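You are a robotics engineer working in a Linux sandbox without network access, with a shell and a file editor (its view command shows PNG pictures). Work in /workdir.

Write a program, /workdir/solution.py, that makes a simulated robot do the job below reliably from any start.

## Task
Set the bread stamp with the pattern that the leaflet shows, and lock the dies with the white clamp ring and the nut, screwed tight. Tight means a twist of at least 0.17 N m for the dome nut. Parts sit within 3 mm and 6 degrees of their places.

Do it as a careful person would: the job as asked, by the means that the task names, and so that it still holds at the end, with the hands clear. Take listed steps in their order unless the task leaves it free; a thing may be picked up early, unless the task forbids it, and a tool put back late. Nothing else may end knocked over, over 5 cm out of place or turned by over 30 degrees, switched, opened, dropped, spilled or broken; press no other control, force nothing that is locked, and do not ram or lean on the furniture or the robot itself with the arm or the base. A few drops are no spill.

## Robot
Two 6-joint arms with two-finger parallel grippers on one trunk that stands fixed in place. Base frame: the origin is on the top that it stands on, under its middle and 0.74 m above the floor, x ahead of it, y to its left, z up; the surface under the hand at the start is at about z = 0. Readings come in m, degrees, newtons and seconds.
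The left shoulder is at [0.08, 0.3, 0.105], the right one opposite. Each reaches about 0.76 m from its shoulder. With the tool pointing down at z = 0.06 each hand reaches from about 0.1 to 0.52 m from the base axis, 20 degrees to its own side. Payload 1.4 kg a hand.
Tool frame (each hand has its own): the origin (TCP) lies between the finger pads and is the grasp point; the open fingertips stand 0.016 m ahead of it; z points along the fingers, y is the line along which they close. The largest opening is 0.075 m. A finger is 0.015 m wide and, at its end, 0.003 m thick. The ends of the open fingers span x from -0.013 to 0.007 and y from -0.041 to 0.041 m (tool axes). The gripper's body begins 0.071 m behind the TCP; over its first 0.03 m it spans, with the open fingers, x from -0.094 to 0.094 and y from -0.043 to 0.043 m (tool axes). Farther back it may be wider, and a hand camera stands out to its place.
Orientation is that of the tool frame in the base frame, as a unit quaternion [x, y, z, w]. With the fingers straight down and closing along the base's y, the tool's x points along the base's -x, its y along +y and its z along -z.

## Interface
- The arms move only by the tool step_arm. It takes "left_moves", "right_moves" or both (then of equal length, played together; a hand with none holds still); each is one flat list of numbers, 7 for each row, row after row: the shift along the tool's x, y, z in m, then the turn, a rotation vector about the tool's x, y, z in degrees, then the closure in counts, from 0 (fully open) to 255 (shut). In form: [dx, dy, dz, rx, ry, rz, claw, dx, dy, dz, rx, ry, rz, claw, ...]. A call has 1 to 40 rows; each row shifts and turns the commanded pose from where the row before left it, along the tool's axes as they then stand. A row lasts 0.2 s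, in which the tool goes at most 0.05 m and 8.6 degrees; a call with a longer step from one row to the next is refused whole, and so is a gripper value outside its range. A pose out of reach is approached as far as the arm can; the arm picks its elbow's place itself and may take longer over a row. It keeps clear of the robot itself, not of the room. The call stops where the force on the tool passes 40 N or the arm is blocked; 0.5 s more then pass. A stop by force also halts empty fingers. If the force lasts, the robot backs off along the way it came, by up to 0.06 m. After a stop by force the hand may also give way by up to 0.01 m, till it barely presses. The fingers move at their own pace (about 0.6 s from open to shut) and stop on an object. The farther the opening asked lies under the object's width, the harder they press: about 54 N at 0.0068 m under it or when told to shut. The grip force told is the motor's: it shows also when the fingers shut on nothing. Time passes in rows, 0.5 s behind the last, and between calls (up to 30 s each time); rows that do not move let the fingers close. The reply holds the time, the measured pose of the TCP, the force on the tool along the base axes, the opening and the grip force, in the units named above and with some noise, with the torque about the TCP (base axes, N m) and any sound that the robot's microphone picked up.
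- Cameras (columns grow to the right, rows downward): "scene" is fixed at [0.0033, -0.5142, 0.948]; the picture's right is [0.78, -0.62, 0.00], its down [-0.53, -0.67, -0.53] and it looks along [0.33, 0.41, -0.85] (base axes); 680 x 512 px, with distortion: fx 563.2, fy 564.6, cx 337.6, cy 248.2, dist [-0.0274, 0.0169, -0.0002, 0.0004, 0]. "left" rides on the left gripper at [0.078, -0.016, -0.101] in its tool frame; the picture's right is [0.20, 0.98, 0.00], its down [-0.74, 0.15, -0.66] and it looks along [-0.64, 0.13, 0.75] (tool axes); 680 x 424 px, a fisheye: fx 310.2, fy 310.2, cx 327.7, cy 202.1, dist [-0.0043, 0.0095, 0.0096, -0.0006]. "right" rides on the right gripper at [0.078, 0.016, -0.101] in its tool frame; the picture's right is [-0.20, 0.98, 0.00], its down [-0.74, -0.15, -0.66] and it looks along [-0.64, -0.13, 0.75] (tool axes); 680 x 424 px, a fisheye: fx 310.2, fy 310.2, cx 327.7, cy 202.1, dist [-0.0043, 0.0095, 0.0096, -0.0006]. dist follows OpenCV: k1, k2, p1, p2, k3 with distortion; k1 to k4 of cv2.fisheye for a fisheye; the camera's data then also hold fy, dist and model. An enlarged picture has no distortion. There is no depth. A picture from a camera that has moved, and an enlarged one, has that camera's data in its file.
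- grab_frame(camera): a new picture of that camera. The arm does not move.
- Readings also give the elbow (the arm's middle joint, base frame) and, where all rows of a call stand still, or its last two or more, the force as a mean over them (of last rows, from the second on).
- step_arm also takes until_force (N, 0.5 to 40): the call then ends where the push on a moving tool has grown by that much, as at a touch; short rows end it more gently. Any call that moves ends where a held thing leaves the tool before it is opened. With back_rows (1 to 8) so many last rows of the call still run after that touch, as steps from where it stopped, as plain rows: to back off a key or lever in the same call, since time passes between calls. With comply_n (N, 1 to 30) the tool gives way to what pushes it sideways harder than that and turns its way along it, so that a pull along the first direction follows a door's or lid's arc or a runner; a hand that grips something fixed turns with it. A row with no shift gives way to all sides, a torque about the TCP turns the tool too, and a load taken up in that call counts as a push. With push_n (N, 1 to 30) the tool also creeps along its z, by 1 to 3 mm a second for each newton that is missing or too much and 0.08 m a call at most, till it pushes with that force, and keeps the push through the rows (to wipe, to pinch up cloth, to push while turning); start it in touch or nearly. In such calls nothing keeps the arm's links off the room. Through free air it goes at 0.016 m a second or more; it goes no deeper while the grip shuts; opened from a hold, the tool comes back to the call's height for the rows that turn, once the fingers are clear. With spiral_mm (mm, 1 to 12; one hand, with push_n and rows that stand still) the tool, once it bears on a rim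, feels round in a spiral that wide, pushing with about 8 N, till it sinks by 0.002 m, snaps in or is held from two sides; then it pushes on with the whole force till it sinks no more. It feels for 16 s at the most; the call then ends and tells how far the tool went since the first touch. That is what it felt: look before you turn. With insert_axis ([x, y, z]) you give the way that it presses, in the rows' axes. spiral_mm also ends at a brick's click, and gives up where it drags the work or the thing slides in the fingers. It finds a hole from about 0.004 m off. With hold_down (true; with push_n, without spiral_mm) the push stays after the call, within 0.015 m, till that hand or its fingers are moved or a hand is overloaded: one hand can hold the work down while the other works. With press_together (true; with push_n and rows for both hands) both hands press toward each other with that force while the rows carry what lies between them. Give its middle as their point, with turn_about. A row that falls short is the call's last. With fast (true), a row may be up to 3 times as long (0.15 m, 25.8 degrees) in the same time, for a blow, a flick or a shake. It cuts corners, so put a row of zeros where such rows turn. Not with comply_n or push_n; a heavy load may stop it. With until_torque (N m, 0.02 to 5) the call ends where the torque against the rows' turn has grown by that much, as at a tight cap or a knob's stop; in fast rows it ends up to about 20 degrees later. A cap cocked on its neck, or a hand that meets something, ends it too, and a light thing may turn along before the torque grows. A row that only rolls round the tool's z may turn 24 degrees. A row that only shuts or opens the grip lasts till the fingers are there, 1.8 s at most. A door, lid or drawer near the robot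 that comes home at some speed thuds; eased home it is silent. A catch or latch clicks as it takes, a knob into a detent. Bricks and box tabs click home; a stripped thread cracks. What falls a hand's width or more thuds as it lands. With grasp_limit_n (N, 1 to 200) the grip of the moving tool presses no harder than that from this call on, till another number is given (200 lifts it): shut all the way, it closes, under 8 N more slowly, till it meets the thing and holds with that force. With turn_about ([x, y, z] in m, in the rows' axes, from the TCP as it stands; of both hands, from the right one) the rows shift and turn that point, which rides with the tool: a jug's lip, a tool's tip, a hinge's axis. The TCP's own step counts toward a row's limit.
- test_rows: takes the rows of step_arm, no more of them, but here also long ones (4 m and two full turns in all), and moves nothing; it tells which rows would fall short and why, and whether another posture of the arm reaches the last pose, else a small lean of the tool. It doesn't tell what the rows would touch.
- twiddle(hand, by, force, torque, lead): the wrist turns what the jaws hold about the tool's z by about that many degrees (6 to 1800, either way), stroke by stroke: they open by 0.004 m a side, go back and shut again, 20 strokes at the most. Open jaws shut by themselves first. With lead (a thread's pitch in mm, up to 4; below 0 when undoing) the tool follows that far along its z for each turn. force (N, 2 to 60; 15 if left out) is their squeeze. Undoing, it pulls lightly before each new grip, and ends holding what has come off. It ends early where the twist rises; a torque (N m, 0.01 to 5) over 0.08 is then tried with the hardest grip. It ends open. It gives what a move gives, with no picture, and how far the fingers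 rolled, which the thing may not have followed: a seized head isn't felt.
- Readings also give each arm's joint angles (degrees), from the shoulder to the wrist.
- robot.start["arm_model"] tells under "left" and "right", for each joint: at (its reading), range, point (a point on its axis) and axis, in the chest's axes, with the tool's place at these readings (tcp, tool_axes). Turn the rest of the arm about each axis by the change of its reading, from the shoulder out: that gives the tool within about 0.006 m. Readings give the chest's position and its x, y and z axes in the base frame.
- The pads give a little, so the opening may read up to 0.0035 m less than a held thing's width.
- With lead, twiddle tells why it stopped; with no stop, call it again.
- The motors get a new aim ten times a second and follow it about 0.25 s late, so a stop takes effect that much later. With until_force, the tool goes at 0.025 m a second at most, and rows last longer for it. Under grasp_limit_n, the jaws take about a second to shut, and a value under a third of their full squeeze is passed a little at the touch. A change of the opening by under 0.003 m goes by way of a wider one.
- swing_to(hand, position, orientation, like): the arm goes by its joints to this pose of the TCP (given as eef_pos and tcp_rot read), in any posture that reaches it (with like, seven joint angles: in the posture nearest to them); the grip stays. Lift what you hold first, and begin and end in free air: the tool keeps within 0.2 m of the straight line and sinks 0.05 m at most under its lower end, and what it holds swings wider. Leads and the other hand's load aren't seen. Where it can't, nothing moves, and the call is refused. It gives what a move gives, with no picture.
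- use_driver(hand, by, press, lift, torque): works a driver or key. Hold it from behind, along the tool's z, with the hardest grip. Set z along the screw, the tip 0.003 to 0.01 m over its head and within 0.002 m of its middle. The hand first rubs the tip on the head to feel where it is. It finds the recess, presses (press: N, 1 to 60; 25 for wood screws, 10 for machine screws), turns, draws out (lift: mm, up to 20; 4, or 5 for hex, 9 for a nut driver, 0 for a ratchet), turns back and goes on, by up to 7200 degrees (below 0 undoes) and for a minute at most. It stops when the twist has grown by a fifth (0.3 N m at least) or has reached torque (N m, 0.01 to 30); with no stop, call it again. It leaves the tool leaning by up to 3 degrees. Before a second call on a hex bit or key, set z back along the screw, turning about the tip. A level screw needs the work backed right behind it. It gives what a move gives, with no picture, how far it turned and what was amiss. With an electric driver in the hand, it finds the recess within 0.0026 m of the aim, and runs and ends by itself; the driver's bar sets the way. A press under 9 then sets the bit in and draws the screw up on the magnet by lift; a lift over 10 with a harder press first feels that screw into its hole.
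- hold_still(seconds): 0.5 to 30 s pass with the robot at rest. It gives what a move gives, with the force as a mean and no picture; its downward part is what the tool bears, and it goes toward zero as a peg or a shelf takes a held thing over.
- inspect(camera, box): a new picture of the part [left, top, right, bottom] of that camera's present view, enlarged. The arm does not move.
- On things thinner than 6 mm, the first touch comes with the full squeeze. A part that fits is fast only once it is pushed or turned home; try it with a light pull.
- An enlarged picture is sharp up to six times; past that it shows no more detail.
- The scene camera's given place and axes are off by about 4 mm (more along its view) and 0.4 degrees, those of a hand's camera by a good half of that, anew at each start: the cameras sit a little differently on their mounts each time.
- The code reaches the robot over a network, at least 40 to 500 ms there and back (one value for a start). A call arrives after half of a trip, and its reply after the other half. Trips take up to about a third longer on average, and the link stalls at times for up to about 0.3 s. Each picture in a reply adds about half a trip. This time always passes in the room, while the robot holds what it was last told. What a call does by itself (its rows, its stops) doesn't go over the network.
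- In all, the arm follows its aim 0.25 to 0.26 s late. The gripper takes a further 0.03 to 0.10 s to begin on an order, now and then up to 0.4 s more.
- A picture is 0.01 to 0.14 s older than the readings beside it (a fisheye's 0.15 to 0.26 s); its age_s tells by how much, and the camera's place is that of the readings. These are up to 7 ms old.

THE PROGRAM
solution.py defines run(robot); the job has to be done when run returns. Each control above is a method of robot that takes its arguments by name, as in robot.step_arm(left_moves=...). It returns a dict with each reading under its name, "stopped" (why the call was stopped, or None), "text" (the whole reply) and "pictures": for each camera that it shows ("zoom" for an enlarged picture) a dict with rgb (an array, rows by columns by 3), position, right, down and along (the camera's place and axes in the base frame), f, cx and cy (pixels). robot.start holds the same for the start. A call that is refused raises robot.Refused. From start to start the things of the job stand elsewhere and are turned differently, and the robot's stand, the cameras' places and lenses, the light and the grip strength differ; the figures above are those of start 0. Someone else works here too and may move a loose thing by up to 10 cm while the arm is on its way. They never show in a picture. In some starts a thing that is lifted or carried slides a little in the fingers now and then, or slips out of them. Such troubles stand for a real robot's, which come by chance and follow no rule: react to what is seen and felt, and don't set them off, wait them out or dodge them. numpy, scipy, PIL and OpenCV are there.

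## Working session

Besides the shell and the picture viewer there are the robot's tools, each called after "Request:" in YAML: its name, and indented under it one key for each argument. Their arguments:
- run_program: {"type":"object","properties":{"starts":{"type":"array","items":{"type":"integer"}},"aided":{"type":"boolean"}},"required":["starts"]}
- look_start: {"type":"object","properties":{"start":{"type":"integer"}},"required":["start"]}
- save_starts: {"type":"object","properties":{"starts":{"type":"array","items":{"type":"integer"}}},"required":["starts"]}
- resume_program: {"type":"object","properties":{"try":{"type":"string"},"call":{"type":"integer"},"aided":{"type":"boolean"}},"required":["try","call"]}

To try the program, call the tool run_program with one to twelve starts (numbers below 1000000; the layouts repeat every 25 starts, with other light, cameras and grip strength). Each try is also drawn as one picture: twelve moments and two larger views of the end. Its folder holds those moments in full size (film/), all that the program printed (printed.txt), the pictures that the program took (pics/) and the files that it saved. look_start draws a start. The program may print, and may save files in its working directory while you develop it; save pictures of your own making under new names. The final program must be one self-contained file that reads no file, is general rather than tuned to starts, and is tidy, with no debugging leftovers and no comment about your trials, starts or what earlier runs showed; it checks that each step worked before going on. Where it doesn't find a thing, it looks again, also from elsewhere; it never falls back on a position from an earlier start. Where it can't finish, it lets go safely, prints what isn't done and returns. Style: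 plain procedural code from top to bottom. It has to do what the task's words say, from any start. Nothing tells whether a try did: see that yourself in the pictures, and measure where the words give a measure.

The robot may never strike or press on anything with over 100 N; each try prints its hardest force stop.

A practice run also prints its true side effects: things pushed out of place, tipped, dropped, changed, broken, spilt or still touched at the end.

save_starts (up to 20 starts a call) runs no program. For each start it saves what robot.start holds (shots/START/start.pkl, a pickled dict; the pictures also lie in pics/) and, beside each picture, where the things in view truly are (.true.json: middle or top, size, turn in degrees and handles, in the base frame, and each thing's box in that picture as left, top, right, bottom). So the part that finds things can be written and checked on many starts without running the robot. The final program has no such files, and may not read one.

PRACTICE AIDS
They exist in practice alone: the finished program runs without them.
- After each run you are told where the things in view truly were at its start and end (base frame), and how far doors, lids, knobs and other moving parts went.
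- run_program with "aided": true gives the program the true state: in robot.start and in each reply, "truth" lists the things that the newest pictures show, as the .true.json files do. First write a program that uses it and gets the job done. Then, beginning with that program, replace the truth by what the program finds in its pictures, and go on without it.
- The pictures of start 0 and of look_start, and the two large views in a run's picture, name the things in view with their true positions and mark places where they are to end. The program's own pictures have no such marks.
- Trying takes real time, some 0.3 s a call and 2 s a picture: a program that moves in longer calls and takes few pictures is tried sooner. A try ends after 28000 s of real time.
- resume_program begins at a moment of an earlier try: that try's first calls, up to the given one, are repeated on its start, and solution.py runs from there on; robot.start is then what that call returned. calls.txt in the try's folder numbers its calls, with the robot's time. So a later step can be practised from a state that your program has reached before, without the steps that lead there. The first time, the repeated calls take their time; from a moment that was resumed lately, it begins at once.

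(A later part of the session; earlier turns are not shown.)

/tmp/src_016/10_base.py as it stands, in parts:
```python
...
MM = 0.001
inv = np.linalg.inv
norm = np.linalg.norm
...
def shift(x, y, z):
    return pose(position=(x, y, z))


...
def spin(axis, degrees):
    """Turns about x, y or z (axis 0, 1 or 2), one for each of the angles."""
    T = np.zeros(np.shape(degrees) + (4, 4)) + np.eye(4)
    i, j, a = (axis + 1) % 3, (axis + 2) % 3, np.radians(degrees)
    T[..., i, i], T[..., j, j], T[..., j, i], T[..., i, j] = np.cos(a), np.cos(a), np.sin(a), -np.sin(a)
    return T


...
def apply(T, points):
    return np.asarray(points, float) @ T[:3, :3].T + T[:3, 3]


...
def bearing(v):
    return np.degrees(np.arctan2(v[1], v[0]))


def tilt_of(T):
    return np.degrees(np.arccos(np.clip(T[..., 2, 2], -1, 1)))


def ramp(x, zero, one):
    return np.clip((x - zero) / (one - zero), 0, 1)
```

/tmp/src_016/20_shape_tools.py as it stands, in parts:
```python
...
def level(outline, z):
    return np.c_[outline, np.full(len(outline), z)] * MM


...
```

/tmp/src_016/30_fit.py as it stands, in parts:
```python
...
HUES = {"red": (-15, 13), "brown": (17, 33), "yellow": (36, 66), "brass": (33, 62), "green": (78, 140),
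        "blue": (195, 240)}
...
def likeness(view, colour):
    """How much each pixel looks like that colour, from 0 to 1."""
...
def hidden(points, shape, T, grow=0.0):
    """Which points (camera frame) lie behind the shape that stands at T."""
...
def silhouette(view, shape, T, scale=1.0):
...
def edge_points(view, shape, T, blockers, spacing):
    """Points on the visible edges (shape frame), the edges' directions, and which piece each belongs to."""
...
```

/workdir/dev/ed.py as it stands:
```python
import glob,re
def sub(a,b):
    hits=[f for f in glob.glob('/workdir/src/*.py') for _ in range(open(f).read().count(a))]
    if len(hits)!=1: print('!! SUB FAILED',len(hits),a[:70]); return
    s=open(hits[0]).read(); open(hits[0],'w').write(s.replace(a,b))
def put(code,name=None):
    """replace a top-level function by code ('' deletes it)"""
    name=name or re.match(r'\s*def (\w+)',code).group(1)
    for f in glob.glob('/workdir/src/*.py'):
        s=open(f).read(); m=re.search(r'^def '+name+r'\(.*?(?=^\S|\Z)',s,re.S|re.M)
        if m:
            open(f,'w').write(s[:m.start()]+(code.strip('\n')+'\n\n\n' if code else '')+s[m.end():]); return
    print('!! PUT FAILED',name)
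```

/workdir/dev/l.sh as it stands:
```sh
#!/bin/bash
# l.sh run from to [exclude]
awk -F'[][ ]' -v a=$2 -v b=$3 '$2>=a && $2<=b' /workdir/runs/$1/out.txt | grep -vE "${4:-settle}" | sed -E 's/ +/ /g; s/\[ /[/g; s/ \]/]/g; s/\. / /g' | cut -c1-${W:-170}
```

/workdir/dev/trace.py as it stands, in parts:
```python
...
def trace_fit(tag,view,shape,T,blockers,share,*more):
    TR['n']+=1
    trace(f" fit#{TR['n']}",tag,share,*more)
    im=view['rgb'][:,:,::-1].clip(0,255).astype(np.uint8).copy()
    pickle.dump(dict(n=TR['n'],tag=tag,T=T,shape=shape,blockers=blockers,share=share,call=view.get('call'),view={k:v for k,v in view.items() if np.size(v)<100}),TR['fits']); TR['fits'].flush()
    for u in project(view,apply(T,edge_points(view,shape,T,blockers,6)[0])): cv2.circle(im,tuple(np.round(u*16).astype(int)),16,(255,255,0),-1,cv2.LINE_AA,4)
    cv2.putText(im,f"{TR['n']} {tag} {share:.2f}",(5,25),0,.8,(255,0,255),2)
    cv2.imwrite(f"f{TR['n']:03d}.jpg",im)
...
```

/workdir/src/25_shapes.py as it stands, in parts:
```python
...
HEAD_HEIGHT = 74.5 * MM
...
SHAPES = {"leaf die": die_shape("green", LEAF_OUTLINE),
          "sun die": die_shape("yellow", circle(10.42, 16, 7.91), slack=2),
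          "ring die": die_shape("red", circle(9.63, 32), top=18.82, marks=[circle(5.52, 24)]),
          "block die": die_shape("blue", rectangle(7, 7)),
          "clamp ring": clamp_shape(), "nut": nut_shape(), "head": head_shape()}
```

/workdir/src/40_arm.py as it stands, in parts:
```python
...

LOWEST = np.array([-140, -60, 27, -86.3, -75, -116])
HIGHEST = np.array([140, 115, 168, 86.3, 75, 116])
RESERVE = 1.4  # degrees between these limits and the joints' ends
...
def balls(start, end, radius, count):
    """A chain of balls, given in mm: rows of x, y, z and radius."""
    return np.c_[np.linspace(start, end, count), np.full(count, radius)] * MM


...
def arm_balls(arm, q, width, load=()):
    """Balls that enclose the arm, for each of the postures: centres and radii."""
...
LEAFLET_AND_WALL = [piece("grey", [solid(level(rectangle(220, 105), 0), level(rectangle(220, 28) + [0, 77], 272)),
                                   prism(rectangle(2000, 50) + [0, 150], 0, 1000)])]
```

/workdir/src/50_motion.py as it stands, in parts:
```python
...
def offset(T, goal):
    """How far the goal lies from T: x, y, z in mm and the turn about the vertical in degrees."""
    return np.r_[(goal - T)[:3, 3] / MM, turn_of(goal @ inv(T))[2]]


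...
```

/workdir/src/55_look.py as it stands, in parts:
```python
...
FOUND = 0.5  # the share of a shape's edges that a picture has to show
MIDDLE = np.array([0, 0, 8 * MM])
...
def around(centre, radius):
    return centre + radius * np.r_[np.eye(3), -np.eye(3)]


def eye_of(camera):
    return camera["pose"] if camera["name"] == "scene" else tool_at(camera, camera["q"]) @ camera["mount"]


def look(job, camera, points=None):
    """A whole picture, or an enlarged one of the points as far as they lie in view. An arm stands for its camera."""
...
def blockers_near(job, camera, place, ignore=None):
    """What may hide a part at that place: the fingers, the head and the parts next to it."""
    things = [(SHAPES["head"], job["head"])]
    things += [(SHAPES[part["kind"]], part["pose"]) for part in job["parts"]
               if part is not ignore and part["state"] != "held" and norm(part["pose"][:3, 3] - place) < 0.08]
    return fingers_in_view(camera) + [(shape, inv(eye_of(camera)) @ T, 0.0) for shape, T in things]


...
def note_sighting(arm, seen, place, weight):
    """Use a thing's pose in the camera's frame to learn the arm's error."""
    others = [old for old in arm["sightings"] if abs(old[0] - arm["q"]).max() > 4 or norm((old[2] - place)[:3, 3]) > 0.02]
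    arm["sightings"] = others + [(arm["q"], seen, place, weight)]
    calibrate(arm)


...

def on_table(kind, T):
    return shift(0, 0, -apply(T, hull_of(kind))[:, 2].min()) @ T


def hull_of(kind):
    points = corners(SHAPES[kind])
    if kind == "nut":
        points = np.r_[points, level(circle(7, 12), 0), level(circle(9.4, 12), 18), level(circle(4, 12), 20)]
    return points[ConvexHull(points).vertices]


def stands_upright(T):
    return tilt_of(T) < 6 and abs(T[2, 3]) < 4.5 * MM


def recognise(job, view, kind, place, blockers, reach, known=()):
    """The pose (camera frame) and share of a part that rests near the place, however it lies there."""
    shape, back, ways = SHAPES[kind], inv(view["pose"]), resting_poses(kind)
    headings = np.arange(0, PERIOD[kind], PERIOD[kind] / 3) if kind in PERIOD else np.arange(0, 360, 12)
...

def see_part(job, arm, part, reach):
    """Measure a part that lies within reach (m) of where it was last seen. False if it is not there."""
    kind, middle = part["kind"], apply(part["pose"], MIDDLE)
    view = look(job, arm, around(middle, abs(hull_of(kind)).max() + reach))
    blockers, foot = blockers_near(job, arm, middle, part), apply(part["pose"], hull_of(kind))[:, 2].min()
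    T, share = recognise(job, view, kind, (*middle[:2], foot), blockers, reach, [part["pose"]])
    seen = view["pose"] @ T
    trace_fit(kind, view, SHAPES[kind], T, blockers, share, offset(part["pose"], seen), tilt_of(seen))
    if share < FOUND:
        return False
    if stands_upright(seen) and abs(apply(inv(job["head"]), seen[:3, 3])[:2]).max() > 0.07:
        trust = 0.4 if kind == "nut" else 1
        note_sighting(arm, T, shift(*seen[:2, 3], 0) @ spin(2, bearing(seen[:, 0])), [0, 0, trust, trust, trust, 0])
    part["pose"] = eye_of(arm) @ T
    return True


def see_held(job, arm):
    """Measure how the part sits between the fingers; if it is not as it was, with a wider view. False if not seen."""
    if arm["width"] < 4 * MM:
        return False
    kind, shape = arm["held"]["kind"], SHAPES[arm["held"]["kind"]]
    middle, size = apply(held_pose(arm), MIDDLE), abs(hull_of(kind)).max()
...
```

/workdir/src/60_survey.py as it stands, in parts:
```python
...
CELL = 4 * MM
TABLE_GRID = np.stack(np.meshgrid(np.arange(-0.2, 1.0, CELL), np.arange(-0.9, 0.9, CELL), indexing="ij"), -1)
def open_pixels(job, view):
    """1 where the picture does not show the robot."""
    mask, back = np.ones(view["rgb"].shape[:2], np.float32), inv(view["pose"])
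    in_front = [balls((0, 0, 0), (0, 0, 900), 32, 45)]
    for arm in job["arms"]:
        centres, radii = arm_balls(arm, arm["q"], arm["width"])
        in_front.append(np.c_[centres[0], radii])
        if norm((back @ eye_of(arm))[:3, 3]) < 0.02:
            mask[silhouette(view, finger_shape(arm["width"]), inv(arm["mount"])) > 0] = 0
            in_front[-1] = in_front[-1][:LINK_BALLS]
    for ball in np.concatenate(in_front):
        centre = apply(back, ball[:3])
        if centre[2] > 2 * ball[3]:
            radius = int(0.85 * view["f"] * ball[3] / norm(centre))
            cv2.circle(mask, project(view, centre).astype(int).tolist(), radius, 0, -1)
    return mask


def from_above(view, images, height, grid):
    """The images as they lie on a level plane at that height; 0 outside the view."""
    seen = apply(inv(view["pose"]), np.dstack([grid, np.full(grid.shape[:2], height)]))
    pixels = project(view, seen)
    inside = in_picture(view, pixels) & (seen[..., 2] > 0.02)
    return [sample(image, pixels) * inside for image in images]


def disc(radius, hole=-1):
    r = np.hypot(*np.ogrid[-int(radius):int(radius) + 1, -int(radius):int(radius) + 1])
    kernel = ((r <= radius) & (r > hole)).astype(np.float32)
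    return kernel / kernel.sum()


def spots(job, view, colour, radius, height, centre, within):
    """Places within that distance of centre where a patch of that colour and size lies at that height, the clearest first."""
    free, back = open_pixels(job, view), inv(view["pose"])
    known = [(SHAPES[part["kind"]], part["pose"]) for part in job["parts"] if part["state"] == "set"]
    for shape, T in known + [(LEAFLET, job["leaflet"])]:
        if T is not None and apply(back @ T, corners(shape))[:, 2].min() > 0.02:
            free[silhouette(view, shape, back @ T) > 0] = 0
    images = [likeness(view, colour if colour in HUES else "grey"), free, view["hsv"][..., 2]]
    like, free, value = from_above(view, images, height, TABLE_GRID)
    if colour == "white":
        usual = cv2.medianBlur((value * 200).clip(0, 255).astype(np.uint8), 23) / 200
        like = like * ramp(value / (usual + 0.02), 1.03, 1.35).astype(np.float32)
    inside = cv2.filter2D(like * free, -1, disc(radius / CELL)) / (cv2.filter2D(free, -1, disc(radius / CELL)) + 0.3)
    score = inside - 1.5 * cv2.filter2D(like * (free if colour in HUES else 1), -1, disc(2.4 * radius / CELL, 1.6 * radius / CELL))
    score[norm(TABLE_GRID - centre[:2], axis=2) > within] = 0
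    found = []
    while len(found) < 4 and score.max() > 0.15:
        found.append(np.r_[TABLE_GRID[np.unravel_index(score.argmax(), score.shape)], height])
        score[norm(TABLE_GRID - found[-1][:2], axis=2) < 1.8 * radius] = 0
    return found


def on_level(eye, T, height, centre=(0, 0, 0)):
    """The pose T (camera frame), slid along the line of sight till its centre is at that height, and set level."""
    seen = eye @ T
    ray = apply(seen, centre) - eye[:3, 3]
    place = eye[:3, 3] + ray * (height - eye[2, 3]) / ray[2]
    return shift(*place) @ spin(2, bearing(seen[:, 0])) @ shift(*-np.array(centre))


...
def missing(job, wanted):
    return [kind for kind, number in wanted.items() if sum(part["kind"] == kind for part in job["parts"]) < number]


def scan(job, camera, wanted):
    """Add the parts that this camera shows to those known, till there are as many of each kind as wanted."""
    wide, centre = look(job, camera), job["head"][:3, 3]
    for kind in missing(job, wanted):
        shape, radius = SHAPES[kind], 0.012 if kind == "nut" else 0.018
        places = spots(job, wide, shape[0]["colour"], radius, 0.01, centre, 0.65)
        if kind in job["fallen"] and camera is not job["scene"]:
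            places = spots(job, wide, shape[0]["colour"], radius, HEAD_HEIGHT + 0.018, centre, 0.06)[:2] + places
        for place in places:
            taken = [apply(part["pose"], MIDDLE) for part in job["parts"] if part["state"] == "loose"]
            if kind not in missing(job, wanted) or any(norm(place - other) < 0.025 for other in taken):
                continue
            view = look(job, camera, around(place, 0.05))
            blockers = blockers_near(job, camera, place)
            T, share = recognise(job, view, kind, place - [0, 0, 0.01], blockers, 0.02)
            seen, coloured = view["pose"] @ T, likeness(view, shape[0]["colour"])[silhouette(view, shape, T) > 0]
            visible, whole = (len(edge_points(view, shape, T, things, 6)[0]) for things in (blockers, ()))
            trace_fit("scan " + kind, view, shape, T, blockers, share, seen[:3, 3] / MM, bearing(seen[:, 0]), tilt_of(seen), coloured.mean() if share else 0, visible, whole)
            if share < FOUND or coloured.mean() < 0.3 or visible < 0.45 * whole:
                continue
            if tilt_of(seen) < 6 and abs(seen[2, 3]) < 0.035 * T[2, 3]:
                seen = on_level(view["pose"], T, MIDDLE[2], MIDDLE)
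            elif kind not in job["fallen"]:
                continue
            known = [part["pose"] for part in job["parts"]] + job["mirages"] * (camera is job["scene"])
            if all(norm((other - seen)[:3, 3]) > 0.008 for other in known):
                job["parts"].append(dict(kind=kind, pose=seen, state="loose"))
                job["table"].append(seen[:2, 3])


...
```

```bash
cd /workdir && ls runs | tail -12; grep -h -B6 "released" runs/018*/out.txt | grep -E "PLAN|landing|released|MOVE" | cut -c1-170 | head -50; grep -h -A14 "PLAN.* lean 5" runs/016*/out.txt | grep -v settle | cut -c1-150 | head -50
```

```text
015_start105
016_start102
016_start104
016_start105
016_start107
016_start108
016_start116
017_start102
018_start108
018_start110
018_start122
018_start129
[166 198s] landing [180.    0.    3.8] 12.0 True
[168 200s]   MOVE right 9 stopped in row 8 (right hand): the force on the tool changed by as much as was asked; the commanded pose now lies on the row's line, as far alon
[169 201s]   released 12.09 7.16 [-0.2  0.8 -2.7]
[138 170s] landing [ 120.  -140.     1.9] 16.0 True
[138 170s]   released 10.89 34.43 [ 0.2 -3.  -0.1]
[189 246s]   MOVE right 24 stopped in row 10 (right hand): the held thing left the tool; the commanded pose is now the measured one dq [-38.4 -10.1 -13.2  43.8  34.7 -64.
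[190 247s] landing [160.  160.   13.5] 36.0 False
[190 247s]   released 98.13 114.28 [ 0.   0.  -0.1]
[143 220s] landing [160.  -80.    1.9] 16.0 True
[145 224s]   released 14.54 1.57 [-0.9  3.3  4.2]
[143 179s] landing [240.   40.   22.5] 78.0 True
[145 181s]   released 79.29 7.38 [-1.7  0.3  6.2]
[164 217s] landing [420. 200.   6.] 18.0 True
[166 219s]   released 19.26 -1.92 [-5.7  1.6 17.4]
[212 291s] landing [140.   60.    1.9] 16.0 True
[214 294s]   released 15.41 2.04 [-0.7 -2.2  5.1]
[114 146s] PLAN leaf die 3 right 24.18 lean 50.73 [ 527.7 -107.2    0. ] relay
[118 160s]  fit#49 leaf die 0.0 [-1.   0.6  0.7  0. ] 0.0
[119 163s] LOST leaf die [ 527.7 -107.2    0. ]
[124 170s]  fit#50 scan leaf die 0.95 [ 449.5 -489.9   -2.3] -32.11 0.57 1.0 174 174
[124 170s] PLAN leaf die 3 right 1.04 lean 10.0 [ 449.2 -486.2    0. ] 
[128 176s]  fit#51 leaf die 0.95 [ 0.7 -4.2  1.4 -0.4] 1.29
[131 179s]  fit#52 leaf die 0.79 [-0.5  1.  -1.2 -0. ] 1.03
[133 183s]   at grasp [ 0.9  0.8 -1.3 -0.1]
[134 184s] closed 12.6 14.0
[136 186s]  fit#53 held leaf die 0.78 [ 0.7 -1.5 -0.8] [-0.3 -0.2 -1.1]
[136 186s]   off [-16.6 410.3  53.9 121. ] 3.87
[139 192s]  fit#54 held leaf die 0.75 [-0.3 -0.1  1. ] [-0.9 -0.2  0.1]
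[140 192s]  fit#55 head 0.9 [-0.6  0.5  0.9  0.4] 0.57
--
[151 202s] PLAN sun die 1 right 0.98 lean 5.0 [294.3 -46.3   0. ] 
[155 208s]  fit#61 sun die 0.82 [-1.   1.1  1.6  0.2] 1.05
[158 212s]  fit#62 sun die 0.82 [-0.2 -2.   0.4 -0.1] 1.03
[159 213s]   at grasp [ 0.6 -1.5 -0.4 -0.1]
[160 214s] closed 18.4 19.0
[162 216s]  fit#63 held sun die 0.82 [0.4 1.5 0.6] [-0.2 -0.1 -1.3]
[162 216s]   off [173.5 -97.1  54.3  89. ] 5.09
[165 221s]  fit#64 held sun die 0.8 [-0.3 -0.3  0.7] [0.5 0.3 0.3]
[166 221s]  fit#65 head 0.88 [ 0.3 -1.8  0.8  0.8] 0.23
[166 221s]   off [ -0.2  -3.4 -29.    1.5] 4.87
[168 224s]  fit#66 held sun die 0.83 [ 0.3  0.2 -0.5] [0.1 0.  0.2]
[169 224s]  fit#67 head 0.89 [-0.4 -1.4  0.3  0.7] 0.19
[169 224s]   off [ 0.   1.6 -1.8  0.2] 0.04
--
[176 230s] PLAN sun die 4 right 0.5 lean 5.0 [ 316.2 -139.9    0. ] 
[180 236s]  fit#71 sun die 0.86 [-1.5  2.  -0.2 -0.1] 0.21
[183 240s]  fit#72 sun die 0.78 [-0.3 -0.6  0.3  0.1] 0.03
[184 242s]   at grasp [0.2 0.9 0.1 0.3]
[185 243s] closed 18.4 19.0
[187 244s]  fit#73 held sun die 0.82 [0.8 0.2 0.5] [-0.7  0.5 -3. ]
[187 244s]   off [ 89.4  33.   57.9 -18.6] 4.04
[190 248s]  fit#74 held sun die 0.76 [1.6 0.4 3.8] [-1.5  4.   2.6]
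[191 248s]  fit#75 head 0.9 [-0.3 -0.4  0.6 -0.6] 0.4
[191 248s]   off [  0.4  -0.1 -24.7   1.5] 1.59
[193 251s]  fit#76 held sun die 0.75 [ 0.3  0.2 -0.8] [-0.3 -0.4 -0.1]
[194 251s]  fit#77 head 0.88 [ 0.2 -0.6  0.9 -0.5] 0.62
[194 251s]   off [-0.5  0.2 -1.6 -0.1] 0.23
--
[132 148s] PLAN sun die 1 right 0.13 lean 5.0 [239.3   2.4   0. ] 
[138 159s]  fit#55 sun die 0.74 [ 5.   3.3 -1.5  0.4] 0.46
[141 163s]  fit#56 sun die 0.68 [-0.5 -0.8  0.2 -0.1] 0.37
[143 165s]   at grasp [-0.1 -0.5 -0.3 -0.3]
[144 166s] closed 18.2 19.0
[146 168s]  fit#57 held sun die 0.68 [0.7 0.  0.8] [0.4 2.7 0.6]
[146 168s]   off [ 124.2 -150.3   57.1  -29.4] 2.21
[149 173s]  fit#58 held sun die 0.68 [-0.4  0.2 -0.4] [-1.3 -4.2 -1.1]
```

```bash
cd /workdir && grep -hE "PLAN.* lean (4|5)[0-9]\." runs/01[5-6]*/out.txt /dev/null -H | cut -c1-150; cd dev; cat c.py; cat m.py; ./l.sh 018_start110 130 150
```

```text
runs/016_start102/out.txt:[114 146s] PLAN leaf die 3 right 24.18 lean 50.73 [ 527.7 -107.2    0. ] relay
runs/016_start102/out.txt:[630 794s] PLAN nut None left inf lean 45.0 [ 363.8 -302.3   17.9] 
runs/016_start102/out.txt:[634 802s] PLAN nut None left inf lean 45.0 [ 363.4 -302.6   18.1] 
runs/016_start102/out.txt:[638 809s] PLAN nut None left inf lean 45.0 [ 363.4 -302.2   17.7] 
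runs/016_start102/out.txt:[642 816s] PLAN nut None left inf lean 45.0 [ 363.5 -302.2   17.7] 
runs/016_start102/out.txt:[646 824s] PLAN nut None left inf lean 45.0 [ 363.5 -302.1   17.7] 
runs/016_start102/out.txt:[650 830s] PLAN nut None left inf lean 45.0 [ 363.5 -302.1   17.7] 
runs/016_start102/out.txt:[654 838s] PLAN nut None left inf lean 45.0 [ 363.5 -302.2   17.7] 
runs/016_start102/out.txt:[658 845s] PLAN nut None left inf lean 45.0 [ 363.5 -302.1   17.7] 
runs/016_start102/out.txt:[662 853s] PLAN nut None left inf lean 45.0 [ 363.5 -302.1   17.6] 
runs/016_start102/out.txt:[666 860s] PLAN nut None left inf lean 45.0 [ 363.5 -302.    17.6] 
runs/016_start105/out.txt:[434 590s] PLAN nut None right 22.11 lean 54.0 [ 760.  -337.7    0. ] relay
runs/016_start107/out.txt:[83 94s] PLAN leaf die 3 left 25.95 lean 54.63 [734.5  88.4   0. ] relay
runs/016_start107/out.txt:[91 110s] PLAN leaf die 3 left 25.38 lean 58.54 [738.3  86.5   1. ] relay
runs/016_start107/out.txt:[109 134s] PLAN leaf die 3 left 26.9 lean 58.54 [742.1  86.5   0. ] relay
runs/016_start107/out.txt:[311 361s] PLAN nut None left 15.01 lean 40.0 [640.7  33.3   0. ] relay
runs/016_start107/out.txt:[328 389s] PLAN nut None left 15.9 lean 40.0 [645.3  29.8   2.2] relay
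from lib import *
run=sys.argv[1]; a,b=int(sys.argv[2]),int(sys.argv[3]); hand='right'
for c in calls(run):
    kw=dict(c[2])
    for k in list(kw):
        if k.endswith('moves'):
            hand=k[:-6]; r=np.array(kw.pop(k)).reshape(-1,7); kw['rows']=(len(r),(r[:,:3].sum(0)*1000).round(1).tolist(),(r[:,3:6].sum(0)).round(1).tolist(),int(r[0,6]))
    hand=kw.pop('hand',hand)
    kw.pop('orientation',0);kw.pop('like',0);kw.pop('position',0)
    r=c[3]
    if a<=c[0]<=b: print(c[0],c[1],hand[0],*kw.values(),*([r.get('time'),(r.get('stopped') or '')[:60],np.array(r.get(hand+'_eef_pos'))*1000,'w',round(r.get(hand+'_width')*1000,1),r.get(hand+'_gripper_force'),'F',r.get(hand+'_wrist_force'),r.get(hand+'_moment'),*[l for l in r['text'].split('\n') if 'ound' in l]] if 'time' in r else []))
import sys,cv2,numpy as np
# usage: m.py size cols run:n run:n ...
size,cols=int(sys.argv[1]),int(sys.argv[2]); I=[]; run=None
for a in sys.argv[3:]:
    if ':' in a: run,a=a.split(':')
    f=f'/workdir/runs/{run}/f{int(a):03d}.jpg' if a.isdigit() else f'/workdir/runs/{run}/{a}'
    im=cv2.imread(f); k=size/max(im.shape[:2]); im=cv2.resize(im,None,fx=k,fy=k,interpolation=cv2.INTER_AREA); I.append(im)
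h=max(i.shape[0] for i in I); I=[np.pad(i,((0,h-i.shape[0]),(0,size-i.shape[1]),(0,0))) for i in I]
while len(I)%cols: I.append(I[0]*0)
cv2.imwrite('/workdir/dev/a.jpg',np.vstack([np.hstack(I[i:i+cols]) for i in range(0,len(I),cols)]))
[131 157s] fit#38 nut 0.7 [-1.7 1 -1.3 -0.3] 90.83
[133 160s] at grasp [-0.2 0.7 -0.6 -0.1]
[134 161s] closed 21.4 24.0
[136 163s] fit#39 held nut 0.76 [1.8 0.3 -0.8] [-4.1 0.7 -1.5]
[138 170s] landing [120 -140 1.9] 16.0 True
[138 170s] released 10.89 34.43 [0.2 -3 -0.1]
[140 173s] LOST nut [122 -147.2 0.]
[141 177s] MOVE left 18 None dq [3.2 -1.9 2.9 -1.9 1.8 1.4] q [3.2 -26.9 107.9 75.1 1.8 1.4] F [-0.2 -0.3 -1.7] []
[147 182s] fit#40 scan nut 0.86 [141.1 -170.7 2.3] -101.65 0.87 0.88 170 170
[147 182s] STATE nut [142.3 -170.8 0.] 0.0 down -180.0
```

View /workdir/start0/pics/000_scene.png

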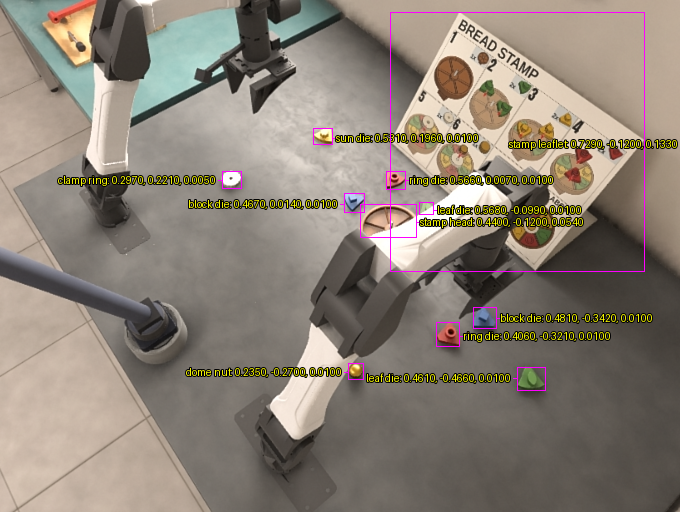

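```bash
cd /workdir/dev; ./l.sh 016_start107 83 135; python c.py 016_start107 112 128 | cut -c1-200; ./l.sh 016_start105 434 450
```

```text
[83 94s] fit#35 set leaf die 0.89 [1.7 -0.2 -1.8 -0.9] 0.57
[83 94s] PLAN leaf die 3 left 25.95 lean 54.63 [734.5 88.4 0.] relay
[87 105s] fit#36 leaf die 0.89 [3.2 -0.6 2.8 0.5] 0.85
[90 108s] fit#37 leaf die 0.62 [1.2 -0.8 0.6 -0.5] 1.01
[90 108s] replan
[91 110s] PLAN leaf die 3 left 25.38 lean 58.54 [738.3 86.5 1.] relay
[93 118s] MOVE left 1 None dq [0 1 -1.8 3.4 0.5 -0.5] q [-17.5 64 40.6 14.8 -1.9 -14.2] F [6.5 -2 0.5] []
[95 118s] fit#38 leaf die 0.85 [-1 0.5 2.2 0.5] 0.97
[98 121s] fit#39 leaf die 0.61 [-1.8 0.7 -2.8 -0.6] 0.76
[100 124s] at grasp [-0.6 -0.7 -2.4 -0.6]
[101 124s] closed 12.6 14.0
[104 129s] LOST leaf die [739.3 86.4 0.]
[109 134s] fit#40 scan leaf die 0.9 [741.3 86 0.8] -10.16 0.92 1.0 260 260
[109 134s] PLAN leaf die 3 left 26.9 lean 58.54 [742.1 86.5 0.] relay
[113 146s] fit#41 leaf die 0.85 [0.2 1.5 1.3 0.8] 1.49
[116 149s] fit#42 leaf die 0.74 [-2.5 -3.4 -1.4 -0.1] 0.6
[120 154s] at grasp [0.4 0.5 -2.7 0.3]
[121 155s] closed 12.6 15.0
[123 156s] fit#43 held leaf die 0.74 [-0.6 -3 0.9] [-1.1 -1.6 -7.3]
[126 164s] fit#44 held leaf die 0.69 [0.7 -0.4 -1.5] [-3.2 0.3 -1.8]
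[130 170s] fit#45 leaf die 0.78 [-1.3 -0.8 0.2 -3.2] 1.41
[130 170s] PLAN leaf die 3 left 0.56 lean 0.0 [159.8 -80 1.8] 
[134 179s] fit#46 leaf die 0.88 [2.6 1.7 -1.6 -0.2] 0.44
112 swing_to l 145.9  [733.3  79.2  74.1] w 25.5 0.0 F [-8.2, 2.4, -0.7] [-0.07, -0.03, -0.05]
113 inspect l left [268, 0, 484, 172]
114 step_arm l (3, [13.7, 4.9, 6.7], [-1.7, -0.4, 1.4], 170) 147.6  [730.8  82.3  51.3] w 25.5 0.1 F [7.0, -1.8, 0.7] [-0.05, 0.08, 0.03]
115 step_arm l (3, [16.6, 5.1, 7.2], [-0.7, 1.6, 0.0], 170) 148.8  [731.4  82.6  39.7] w 25.5 0.0 F [1.1, -0.3, 1.5] [-0.03, 0.01, -0.05]
116 inspect l left [274, 56, 415, 198]
117 step_arm l (1, [0.9, -4.3, -3.5], [1.2, 1.0, -1.2], 170) 151.2  [729.4  82.8  36.3] w 25.5 0.0 F [8.8, -2.5, 0.1] [0.04, 0.14, 0.01]
118 step_arm l (1, [-2.1, -2.3, -1.3], [0.6, 0.0, -0.8], 170) 152.0  [729.9  79.8  41.9] w 25.5 0.1 F [0.7, -0.1, 0.3] [0.0, 0.01, 0.02]
119 step_arm l (1, [6.6, 3.7, 3.1], [-0.8, 0.4, 0.6], 170) 152.8  [727.3  80.2  34. ] w 25.5 0.1 F [-6.8, 1.9, 0.0] [0.05, 0.0, 0.01]
120 step_arm l (2, [2.2, 0.4, 1.6], [0.1, 0.1, 0.1], 170) 153.8  [727.5  80.2  33.2] w 25.5 0.1 F [-8.6, 3.0, -0.7] [0.03, 0.01, 0.0]
121 step_arm l 200 (1, [0.0, 0.0, 0.0], [0.0, 0.0, 0.0], 255) 154.8  [730.2  80.   35.5] w 12.6 50.9 F [5.1, -1.2, 2.3] [0.1, 0.03, 0.03]
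122 step_arm l (6, [-37.9, -11.4, -15.3], [1.6, -3.8, -1.1], 255) 156.5  [732.2  79.1  66.6] w 12.9 50.5 F [7.2, -2.5, -0.3] [-0.01, 0.05, -0.01]
123 inspect l left [270, 67, 407, 207]
124 step_arm l (21, [174.2, -611.0, -54.6], [112.1, 29.4, 87.3], 255) 163.1  [168.8 -85.1  60.8] w 12.6 50.9 F [0.9, -2.2, -0.1] [0.02, 0.02, 0.03]
125 swing_to l 163.9  [168.1 -83.7  60. ] w 12.6 51.3 F [1.4, -2.3, 0.1] [0.02, 0.04, 0.0]
126 inspect l left [276, 64, 403, 211]
127 step_arm l (7, [25.3, -2.5, 14.6], [2.2, 0.7, -4.0], 255) 166.6  [165.1 -79.5  32.8] w 12.6 50.9 F [-2.7, 2.1, 3.4] [0.02, -0.02, 0.04]
128 step_arm l (1, [0.0, 0.0, 0.0], [0.0, 0.0, 0.0], 171) 168.0  [164.9 -79.6  33.2] w 24.8 0.2 F [-0.1, -0.1, 0.1] [0.03, 0.01, 0.0]
[434 590s] fit#143 set clamp ring 0.89 [-0.6 -0.2 1.5 7.5] 0.13
[434 590s] PLAN nut None right 22.11 lean 54.0 [760 -337.7 0.] relay
[438 603s] fit#144 nut 0.87 [4.7 -1.9 0.9 -0.1] 0.32
[441 606s] fit#145 nut 0.73 [-0.1 -1.1 -0.4 -0.7] 1.21
[443 609s] at grasp [3.2 0 5.4 -0.4]
[444 610s] closed 21.6 24.0
[446 612s] fit#146 held nut 0.86 [1.8 -0.1 -1.1] [-0.1 0.1 0.]
[449 619s] fit#147 held nut 0.8 [0.3 0.1 -0.3] [-0.1 0.4 0.]
```

```bash
cd /workdir/dev && cat > /tmp/e.py <<'EOF'
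from ed import *
sub('LOWEST = np.array([-140,','LOWEST = np.array([-120,')
sub('HIGHEST = np.array([140,','HIGHEST = np.array([120,')
put('''
def spots(job, view, colour, radius, height, centre, within):
    """Places near centre where a patch of that colour and size lies at that height, the clearest first."""
    free, back = open_pixels(job, view), inv(view["pose"])
    for part in job["parts"]:
        if part["state"] == "set" and (back @ part["pose"])[2, 3] > 0.05:
            free[silhouette(view, SHAPES[part["kind"]], back @ part["pose"]) > 0] = 0
    images = [likeness(view, colour if colour in HUES else "grey"), free, view["hsv"][..., 2]]
    like, free, value = from_above(view, images, height, TABLE_GRID)
    if job["leaflet"] is not None:
        cells = apply(back, level(TABLE_GRID.reshape(-1, 2) / MM, height / MM))
        free *= ~hidden(cells, LEAFLET_AND_WALL, back @ job["leaflet"]).reshape(free.shape)
    if colour == "white":
        usual = cv2.medianBlur((value * 200).clip(0, 255).astype(np.uint8), 23) / 200
        like = like * ramp(value / (usual + 0.02), 1.03, 1.35).astype(np.float32)
    patch, margin = disc(radius / CELL), disc(2.4 * radius / CELL, 1.6 * radius / CELL)
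    score = cv2.filter2D(like * free, -1, patch) / (cv2.filter2D(free, -1, patch) + 0.3)
    score -= 1.5 * cv2.filter2D(like * (free if colour in HUES else 1), -1, margin)
    score[norm(TABLE_GRID - centre[:2], axis=2) > within] = 0
    found = []
    while len(found) < 4 and score.max() > 0.15:
        found.append(np.r_[TABLE_GRID[np.unravel_index(score.argmax(), score.shape)], height])
        score[norm(TABLE_GRID - found[-1][:2], axis=2) < 1.8 * radius] = 0
    return found
''')
sub('''    in_front = [balls((0, 0, 0), (0, 0, 900), 32, 45)]
    for arm in job["arms"]:
        centres, radii = arm_balls(arm, arm["q"], arm["width"])
        in_front.append(np.c_[centres[0], radii])''','''    in_front = [balls((0, 0, 0), (0, 0, 900), 32, 45), balls((0, 0, 10), (0, 0, 40), 60, 2)]
    for arm in job["arms"]:
        centres, radii = arm_balls(arm, arm["q"], arm["width"])
        in_front += [balls(arm["foot"] / MM * [1, 1, 0.2], arm["foot"] / MM, 55, 3), np.c_[centres[0], radii]]''')
put('''
def on_table(kind, T):
    return shift(0, 0, -lowest(kind, T)) @ T


def lowest(kind, T):
    return apply(T, hull_of(kind))[:, 2].min()


def grounded(eye, kind, T):
    """The pose T, slid along the line of sight till the part rests on the table."""
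    ray = apply(T, MIDDLE) - eye[:3, 3]
    return shift(*ray * -lowest(kind, T) / ray[2]) @ T


def over_tray(job, T):
    return abs(apply(inv(job["head"]) @ T, MIDDLE)[:2]).max() < 0.07
''')
put('','stands_upright')
put('''
def see_part(job, arm, part, reach):
    """Measure a part that lies within reach (m) of where it was last seen. False if it is not there."""
    kind, middle = part["kind"], apply(part["pose"], MIDDLE)
    view = look(job, arm, around(middle, abs(hull_of(kind)).max() + reach))
    blockers = blockers_near(job, arm, middle, part)
    T, share = recognise(job, view, kind, (*middle[:2], lowest(kind, part["pose"])), blockers, reach, [part["pose"]])
    seen = view["pose"] @ T
    trace_fit(kind, view, SHAPES[kind], T, blockers, share, offset(part["pose"], seen), tilt_of(seen), lowest(kind, seen) / MM)
    if share < FOUND:
        return False
    trust = 0.4 if kind == "nut" else 1
    if abs(lowest(kind, seen)) < 4.5 * MM and not over_tray(job, seen):
        if tilt_of(seen) < 6:
            note_sighting(arm, T, shift(*seen[:2, 3], 0) @ spin(2, bearing(seen[:, 0])), [0, 0, trust, trust, trust, 0])
        else:
            note_sighting(arm, T, on_table(kind, seen), [0, 0, 0.4, 0, 0, 0])
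    part["pose"] = eye_of(arm) @ T
    if tilt_of(seen) > 20 and lowest(kind, part["pose"]) < 0:
        part["pose"] = grounded(eye_of(arm), kind, part["pose"])
    return True
''')
put('''
def scan(job, camera, wanted):
    """Add the parts that this camera shows to those known, till there are as many of each kind as wanted."""
    wide, centre = look(job, camera), job["head"][:3, 3]
    for kind in missing(job, wanted):
        colour, radius = SHAPES[kind][0]["colour"], 0.012 if kind == "nut" else 0.018
        places = spots(job, wide, colour, radius, 0.01, centre, 0.65)
        if kind in job["fallen"]:
            on_head = spots(job, wide, colour, radius, HEAD_HEIGHT + 0.018, centre, 0.06)[:2]
            smaller = [place for place in spots(job, wide, colour, 0.5 * radius, 0.015, centre, 0.65)
                       if all(norm(place - other) > 0.03 for other in places)]
            places = on_head * (camera is not job["scene"]) + places + smaller
        for place in places:
            taken = [apply(part["pose"], MIDDLE) for part in job["parts"] if part["state"] == "loose" and part["kind"] == kind]
            if kind not in missing(job, wanted) or any(norm(place - other) < 0.025 for other in taken):
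                continue
            seen = examine(job, camera, kind, place)
            known = [part["pose"] for part in job["parts"]] + job["mirages"] * (camera is job["scene"])
            if seen is not None and all(norm((other - seen)[:3, 3]) > 0.008 for other in known):
                job["parts"].append(dict(kind=kind, pose=seen, state="loose"))
                job["table"].append(seen[:2, 3])
''')
sub('def scan(job, camera, wanted):','''def examine(job, camera, kind, place):
    """The pose of a part of that kind that lies at the place, or None."""
    shape, view = SHAPES[kind], look(job, camera, around(place, 0.05))
    blockers = blockers_near(job, camera, place)
    T, share = recognise(job, view, kind, place - [0, 0, 0.01], blockers, 0.02)
    seen, coloured = view["pose"] @ T, likeness(view, shape[0]["colour"])[silhouette(view, shape, T) > 0]
    visible, whole = (len(edge_points(view, shape, T, things, 6)[0]) + 1 for things in (blockers, ()))
    upright, on_the_table = tilt_of(seen) < 6, abs(lowest(kind, seen)) < 0.035 * T[2, 3]
    needed = FOUND + 0.1 * (not upright) + 0.4 * ramp(visible / whole, 0.55, 0.15)
    trace_fit("scan " + kind, view, shape, T, blockers, share, seen[:3, 3] / MM, bearing(seen[:, 0]), tilt_of(seen), lowest(kind, seen) / MM, coloured.mean() if share else 0, visible, whole)
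    if share < needed or coloured.mean() < 0.3:
        return None
    if upright and on_the_table:
        return on_level(view["pose"], T, MIDDLE[2], MIDDLE)
    if kind not in job["fallen"]:
        return None
    return grounded(view["pose"], kind, seen) if on_the_table else seen if over_tray(job, seen) or share > 0.75 else None


def scan(job, camera, wanted):''')
EOF
python /tmp/e.py 2>&1; PYTHONPATH=. python /tmp/e.py; cd ..; grep -n "stands_upright\|hull_of(.*\[:, 2\].min" src/*.py; grep -h "scan nut" runs/016*/out.txt | cut -c1-140 | head -30
```

```text
Traceback (most recent call last):
  File "/tmp/e.py", line 1, in <module>
    from ed import *
ModuleNotFoundError: No module named 'ed'
src/55_look.py:118:    return apply(T, hull_of(kind))[:, 2].min()
src/80_work.py:79:        height = apply(held_pose(arm), hull_of(part["kind"]))[:, 2].min()
src/80_work.py:83:    trace("  released", tilt_of(held_pose(arm)), apply(held_pose(arm), hull_of(part["kind"]))[:, 2].min() / MM, arm["force"])
[46 47s]  fit#24 scan nut 0.88 [ 412.7 -396.2    0.1] 6.43 0.3 0.94 128 128
[362 477s]  fit#126 scan nut 0.73 [ 406.4 -438.8   -1.2] 3.75 0.69 0.93 168 168
[630 794s]  fit#219 scan nut 0.9 [ 363.8 -302.3   17.9] -103.82 179.58 0.93 131 131
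[634 802s]  fit#220 scan nut 0.88 [ 363.4 -302.6   18.1] -121.75 179.67 0.93 131 131
[638 809s]  fit#221 scan nut 0.89 [ 363.4 -302.2   17.7] -139.55 179.72 0.93 131 131
[642 816s]  fit#222 scan nut 0.88 [ 363.5 -302.2   17.7] -139.55 179.8 0.93 130 130
[646 824s]  fit#223 scan nut 0.88 [ 363.5 -302.1   17.7] -175.68 179.6 0.93 131 131
[650 830s]  fit#224 scan nut 0.89 [ 363.5 -302.1   17.7] -139.57 179.68 0.93 131 131
[654 838s]  fit#225 scan nut 0.9 [ 363.5 -302.2   17.7] -157.83 179.6 0.93 131 131
[658 845s]  fit#226 scan nut 0.89 [ 363.5 -302.1   17.7] -103.69 179.65 0.93 131 131
[662 853s]  fit#227 scan nut 0.89 [ 363.5 -302.1   17.6] -103.61 179.71 0.93 131 131
[666 860s]  fit#228 scan nut 0.87 [ 363.5 -302.    17.6] -67.8 179.62 0.93 128 128
[670 868s]  fit#229 scan nut 0.87 [ 363.6 -302.    17.3] -157.79 179.66 0.93 130 130
[53 44s]  fit#29 scan nut 0.83 [ 417.2 -501.9    0.4] 5.27 0.14 0.96 127 127
[52 59s]  fit#26 scan nut 0.86 [ 761.2 -337.9   -2.1] 4.31 0.61 0.95 139 139
[51 50s]  fit#25 scan nut 0.86 [640.2  33.    0.8] 8.09 0.39 0.97 145 145
[47 49s]  fit#25 scan nut 0.88 [280.6 -96.   -0. ] -4.7 0.19 0.92 152 152
```

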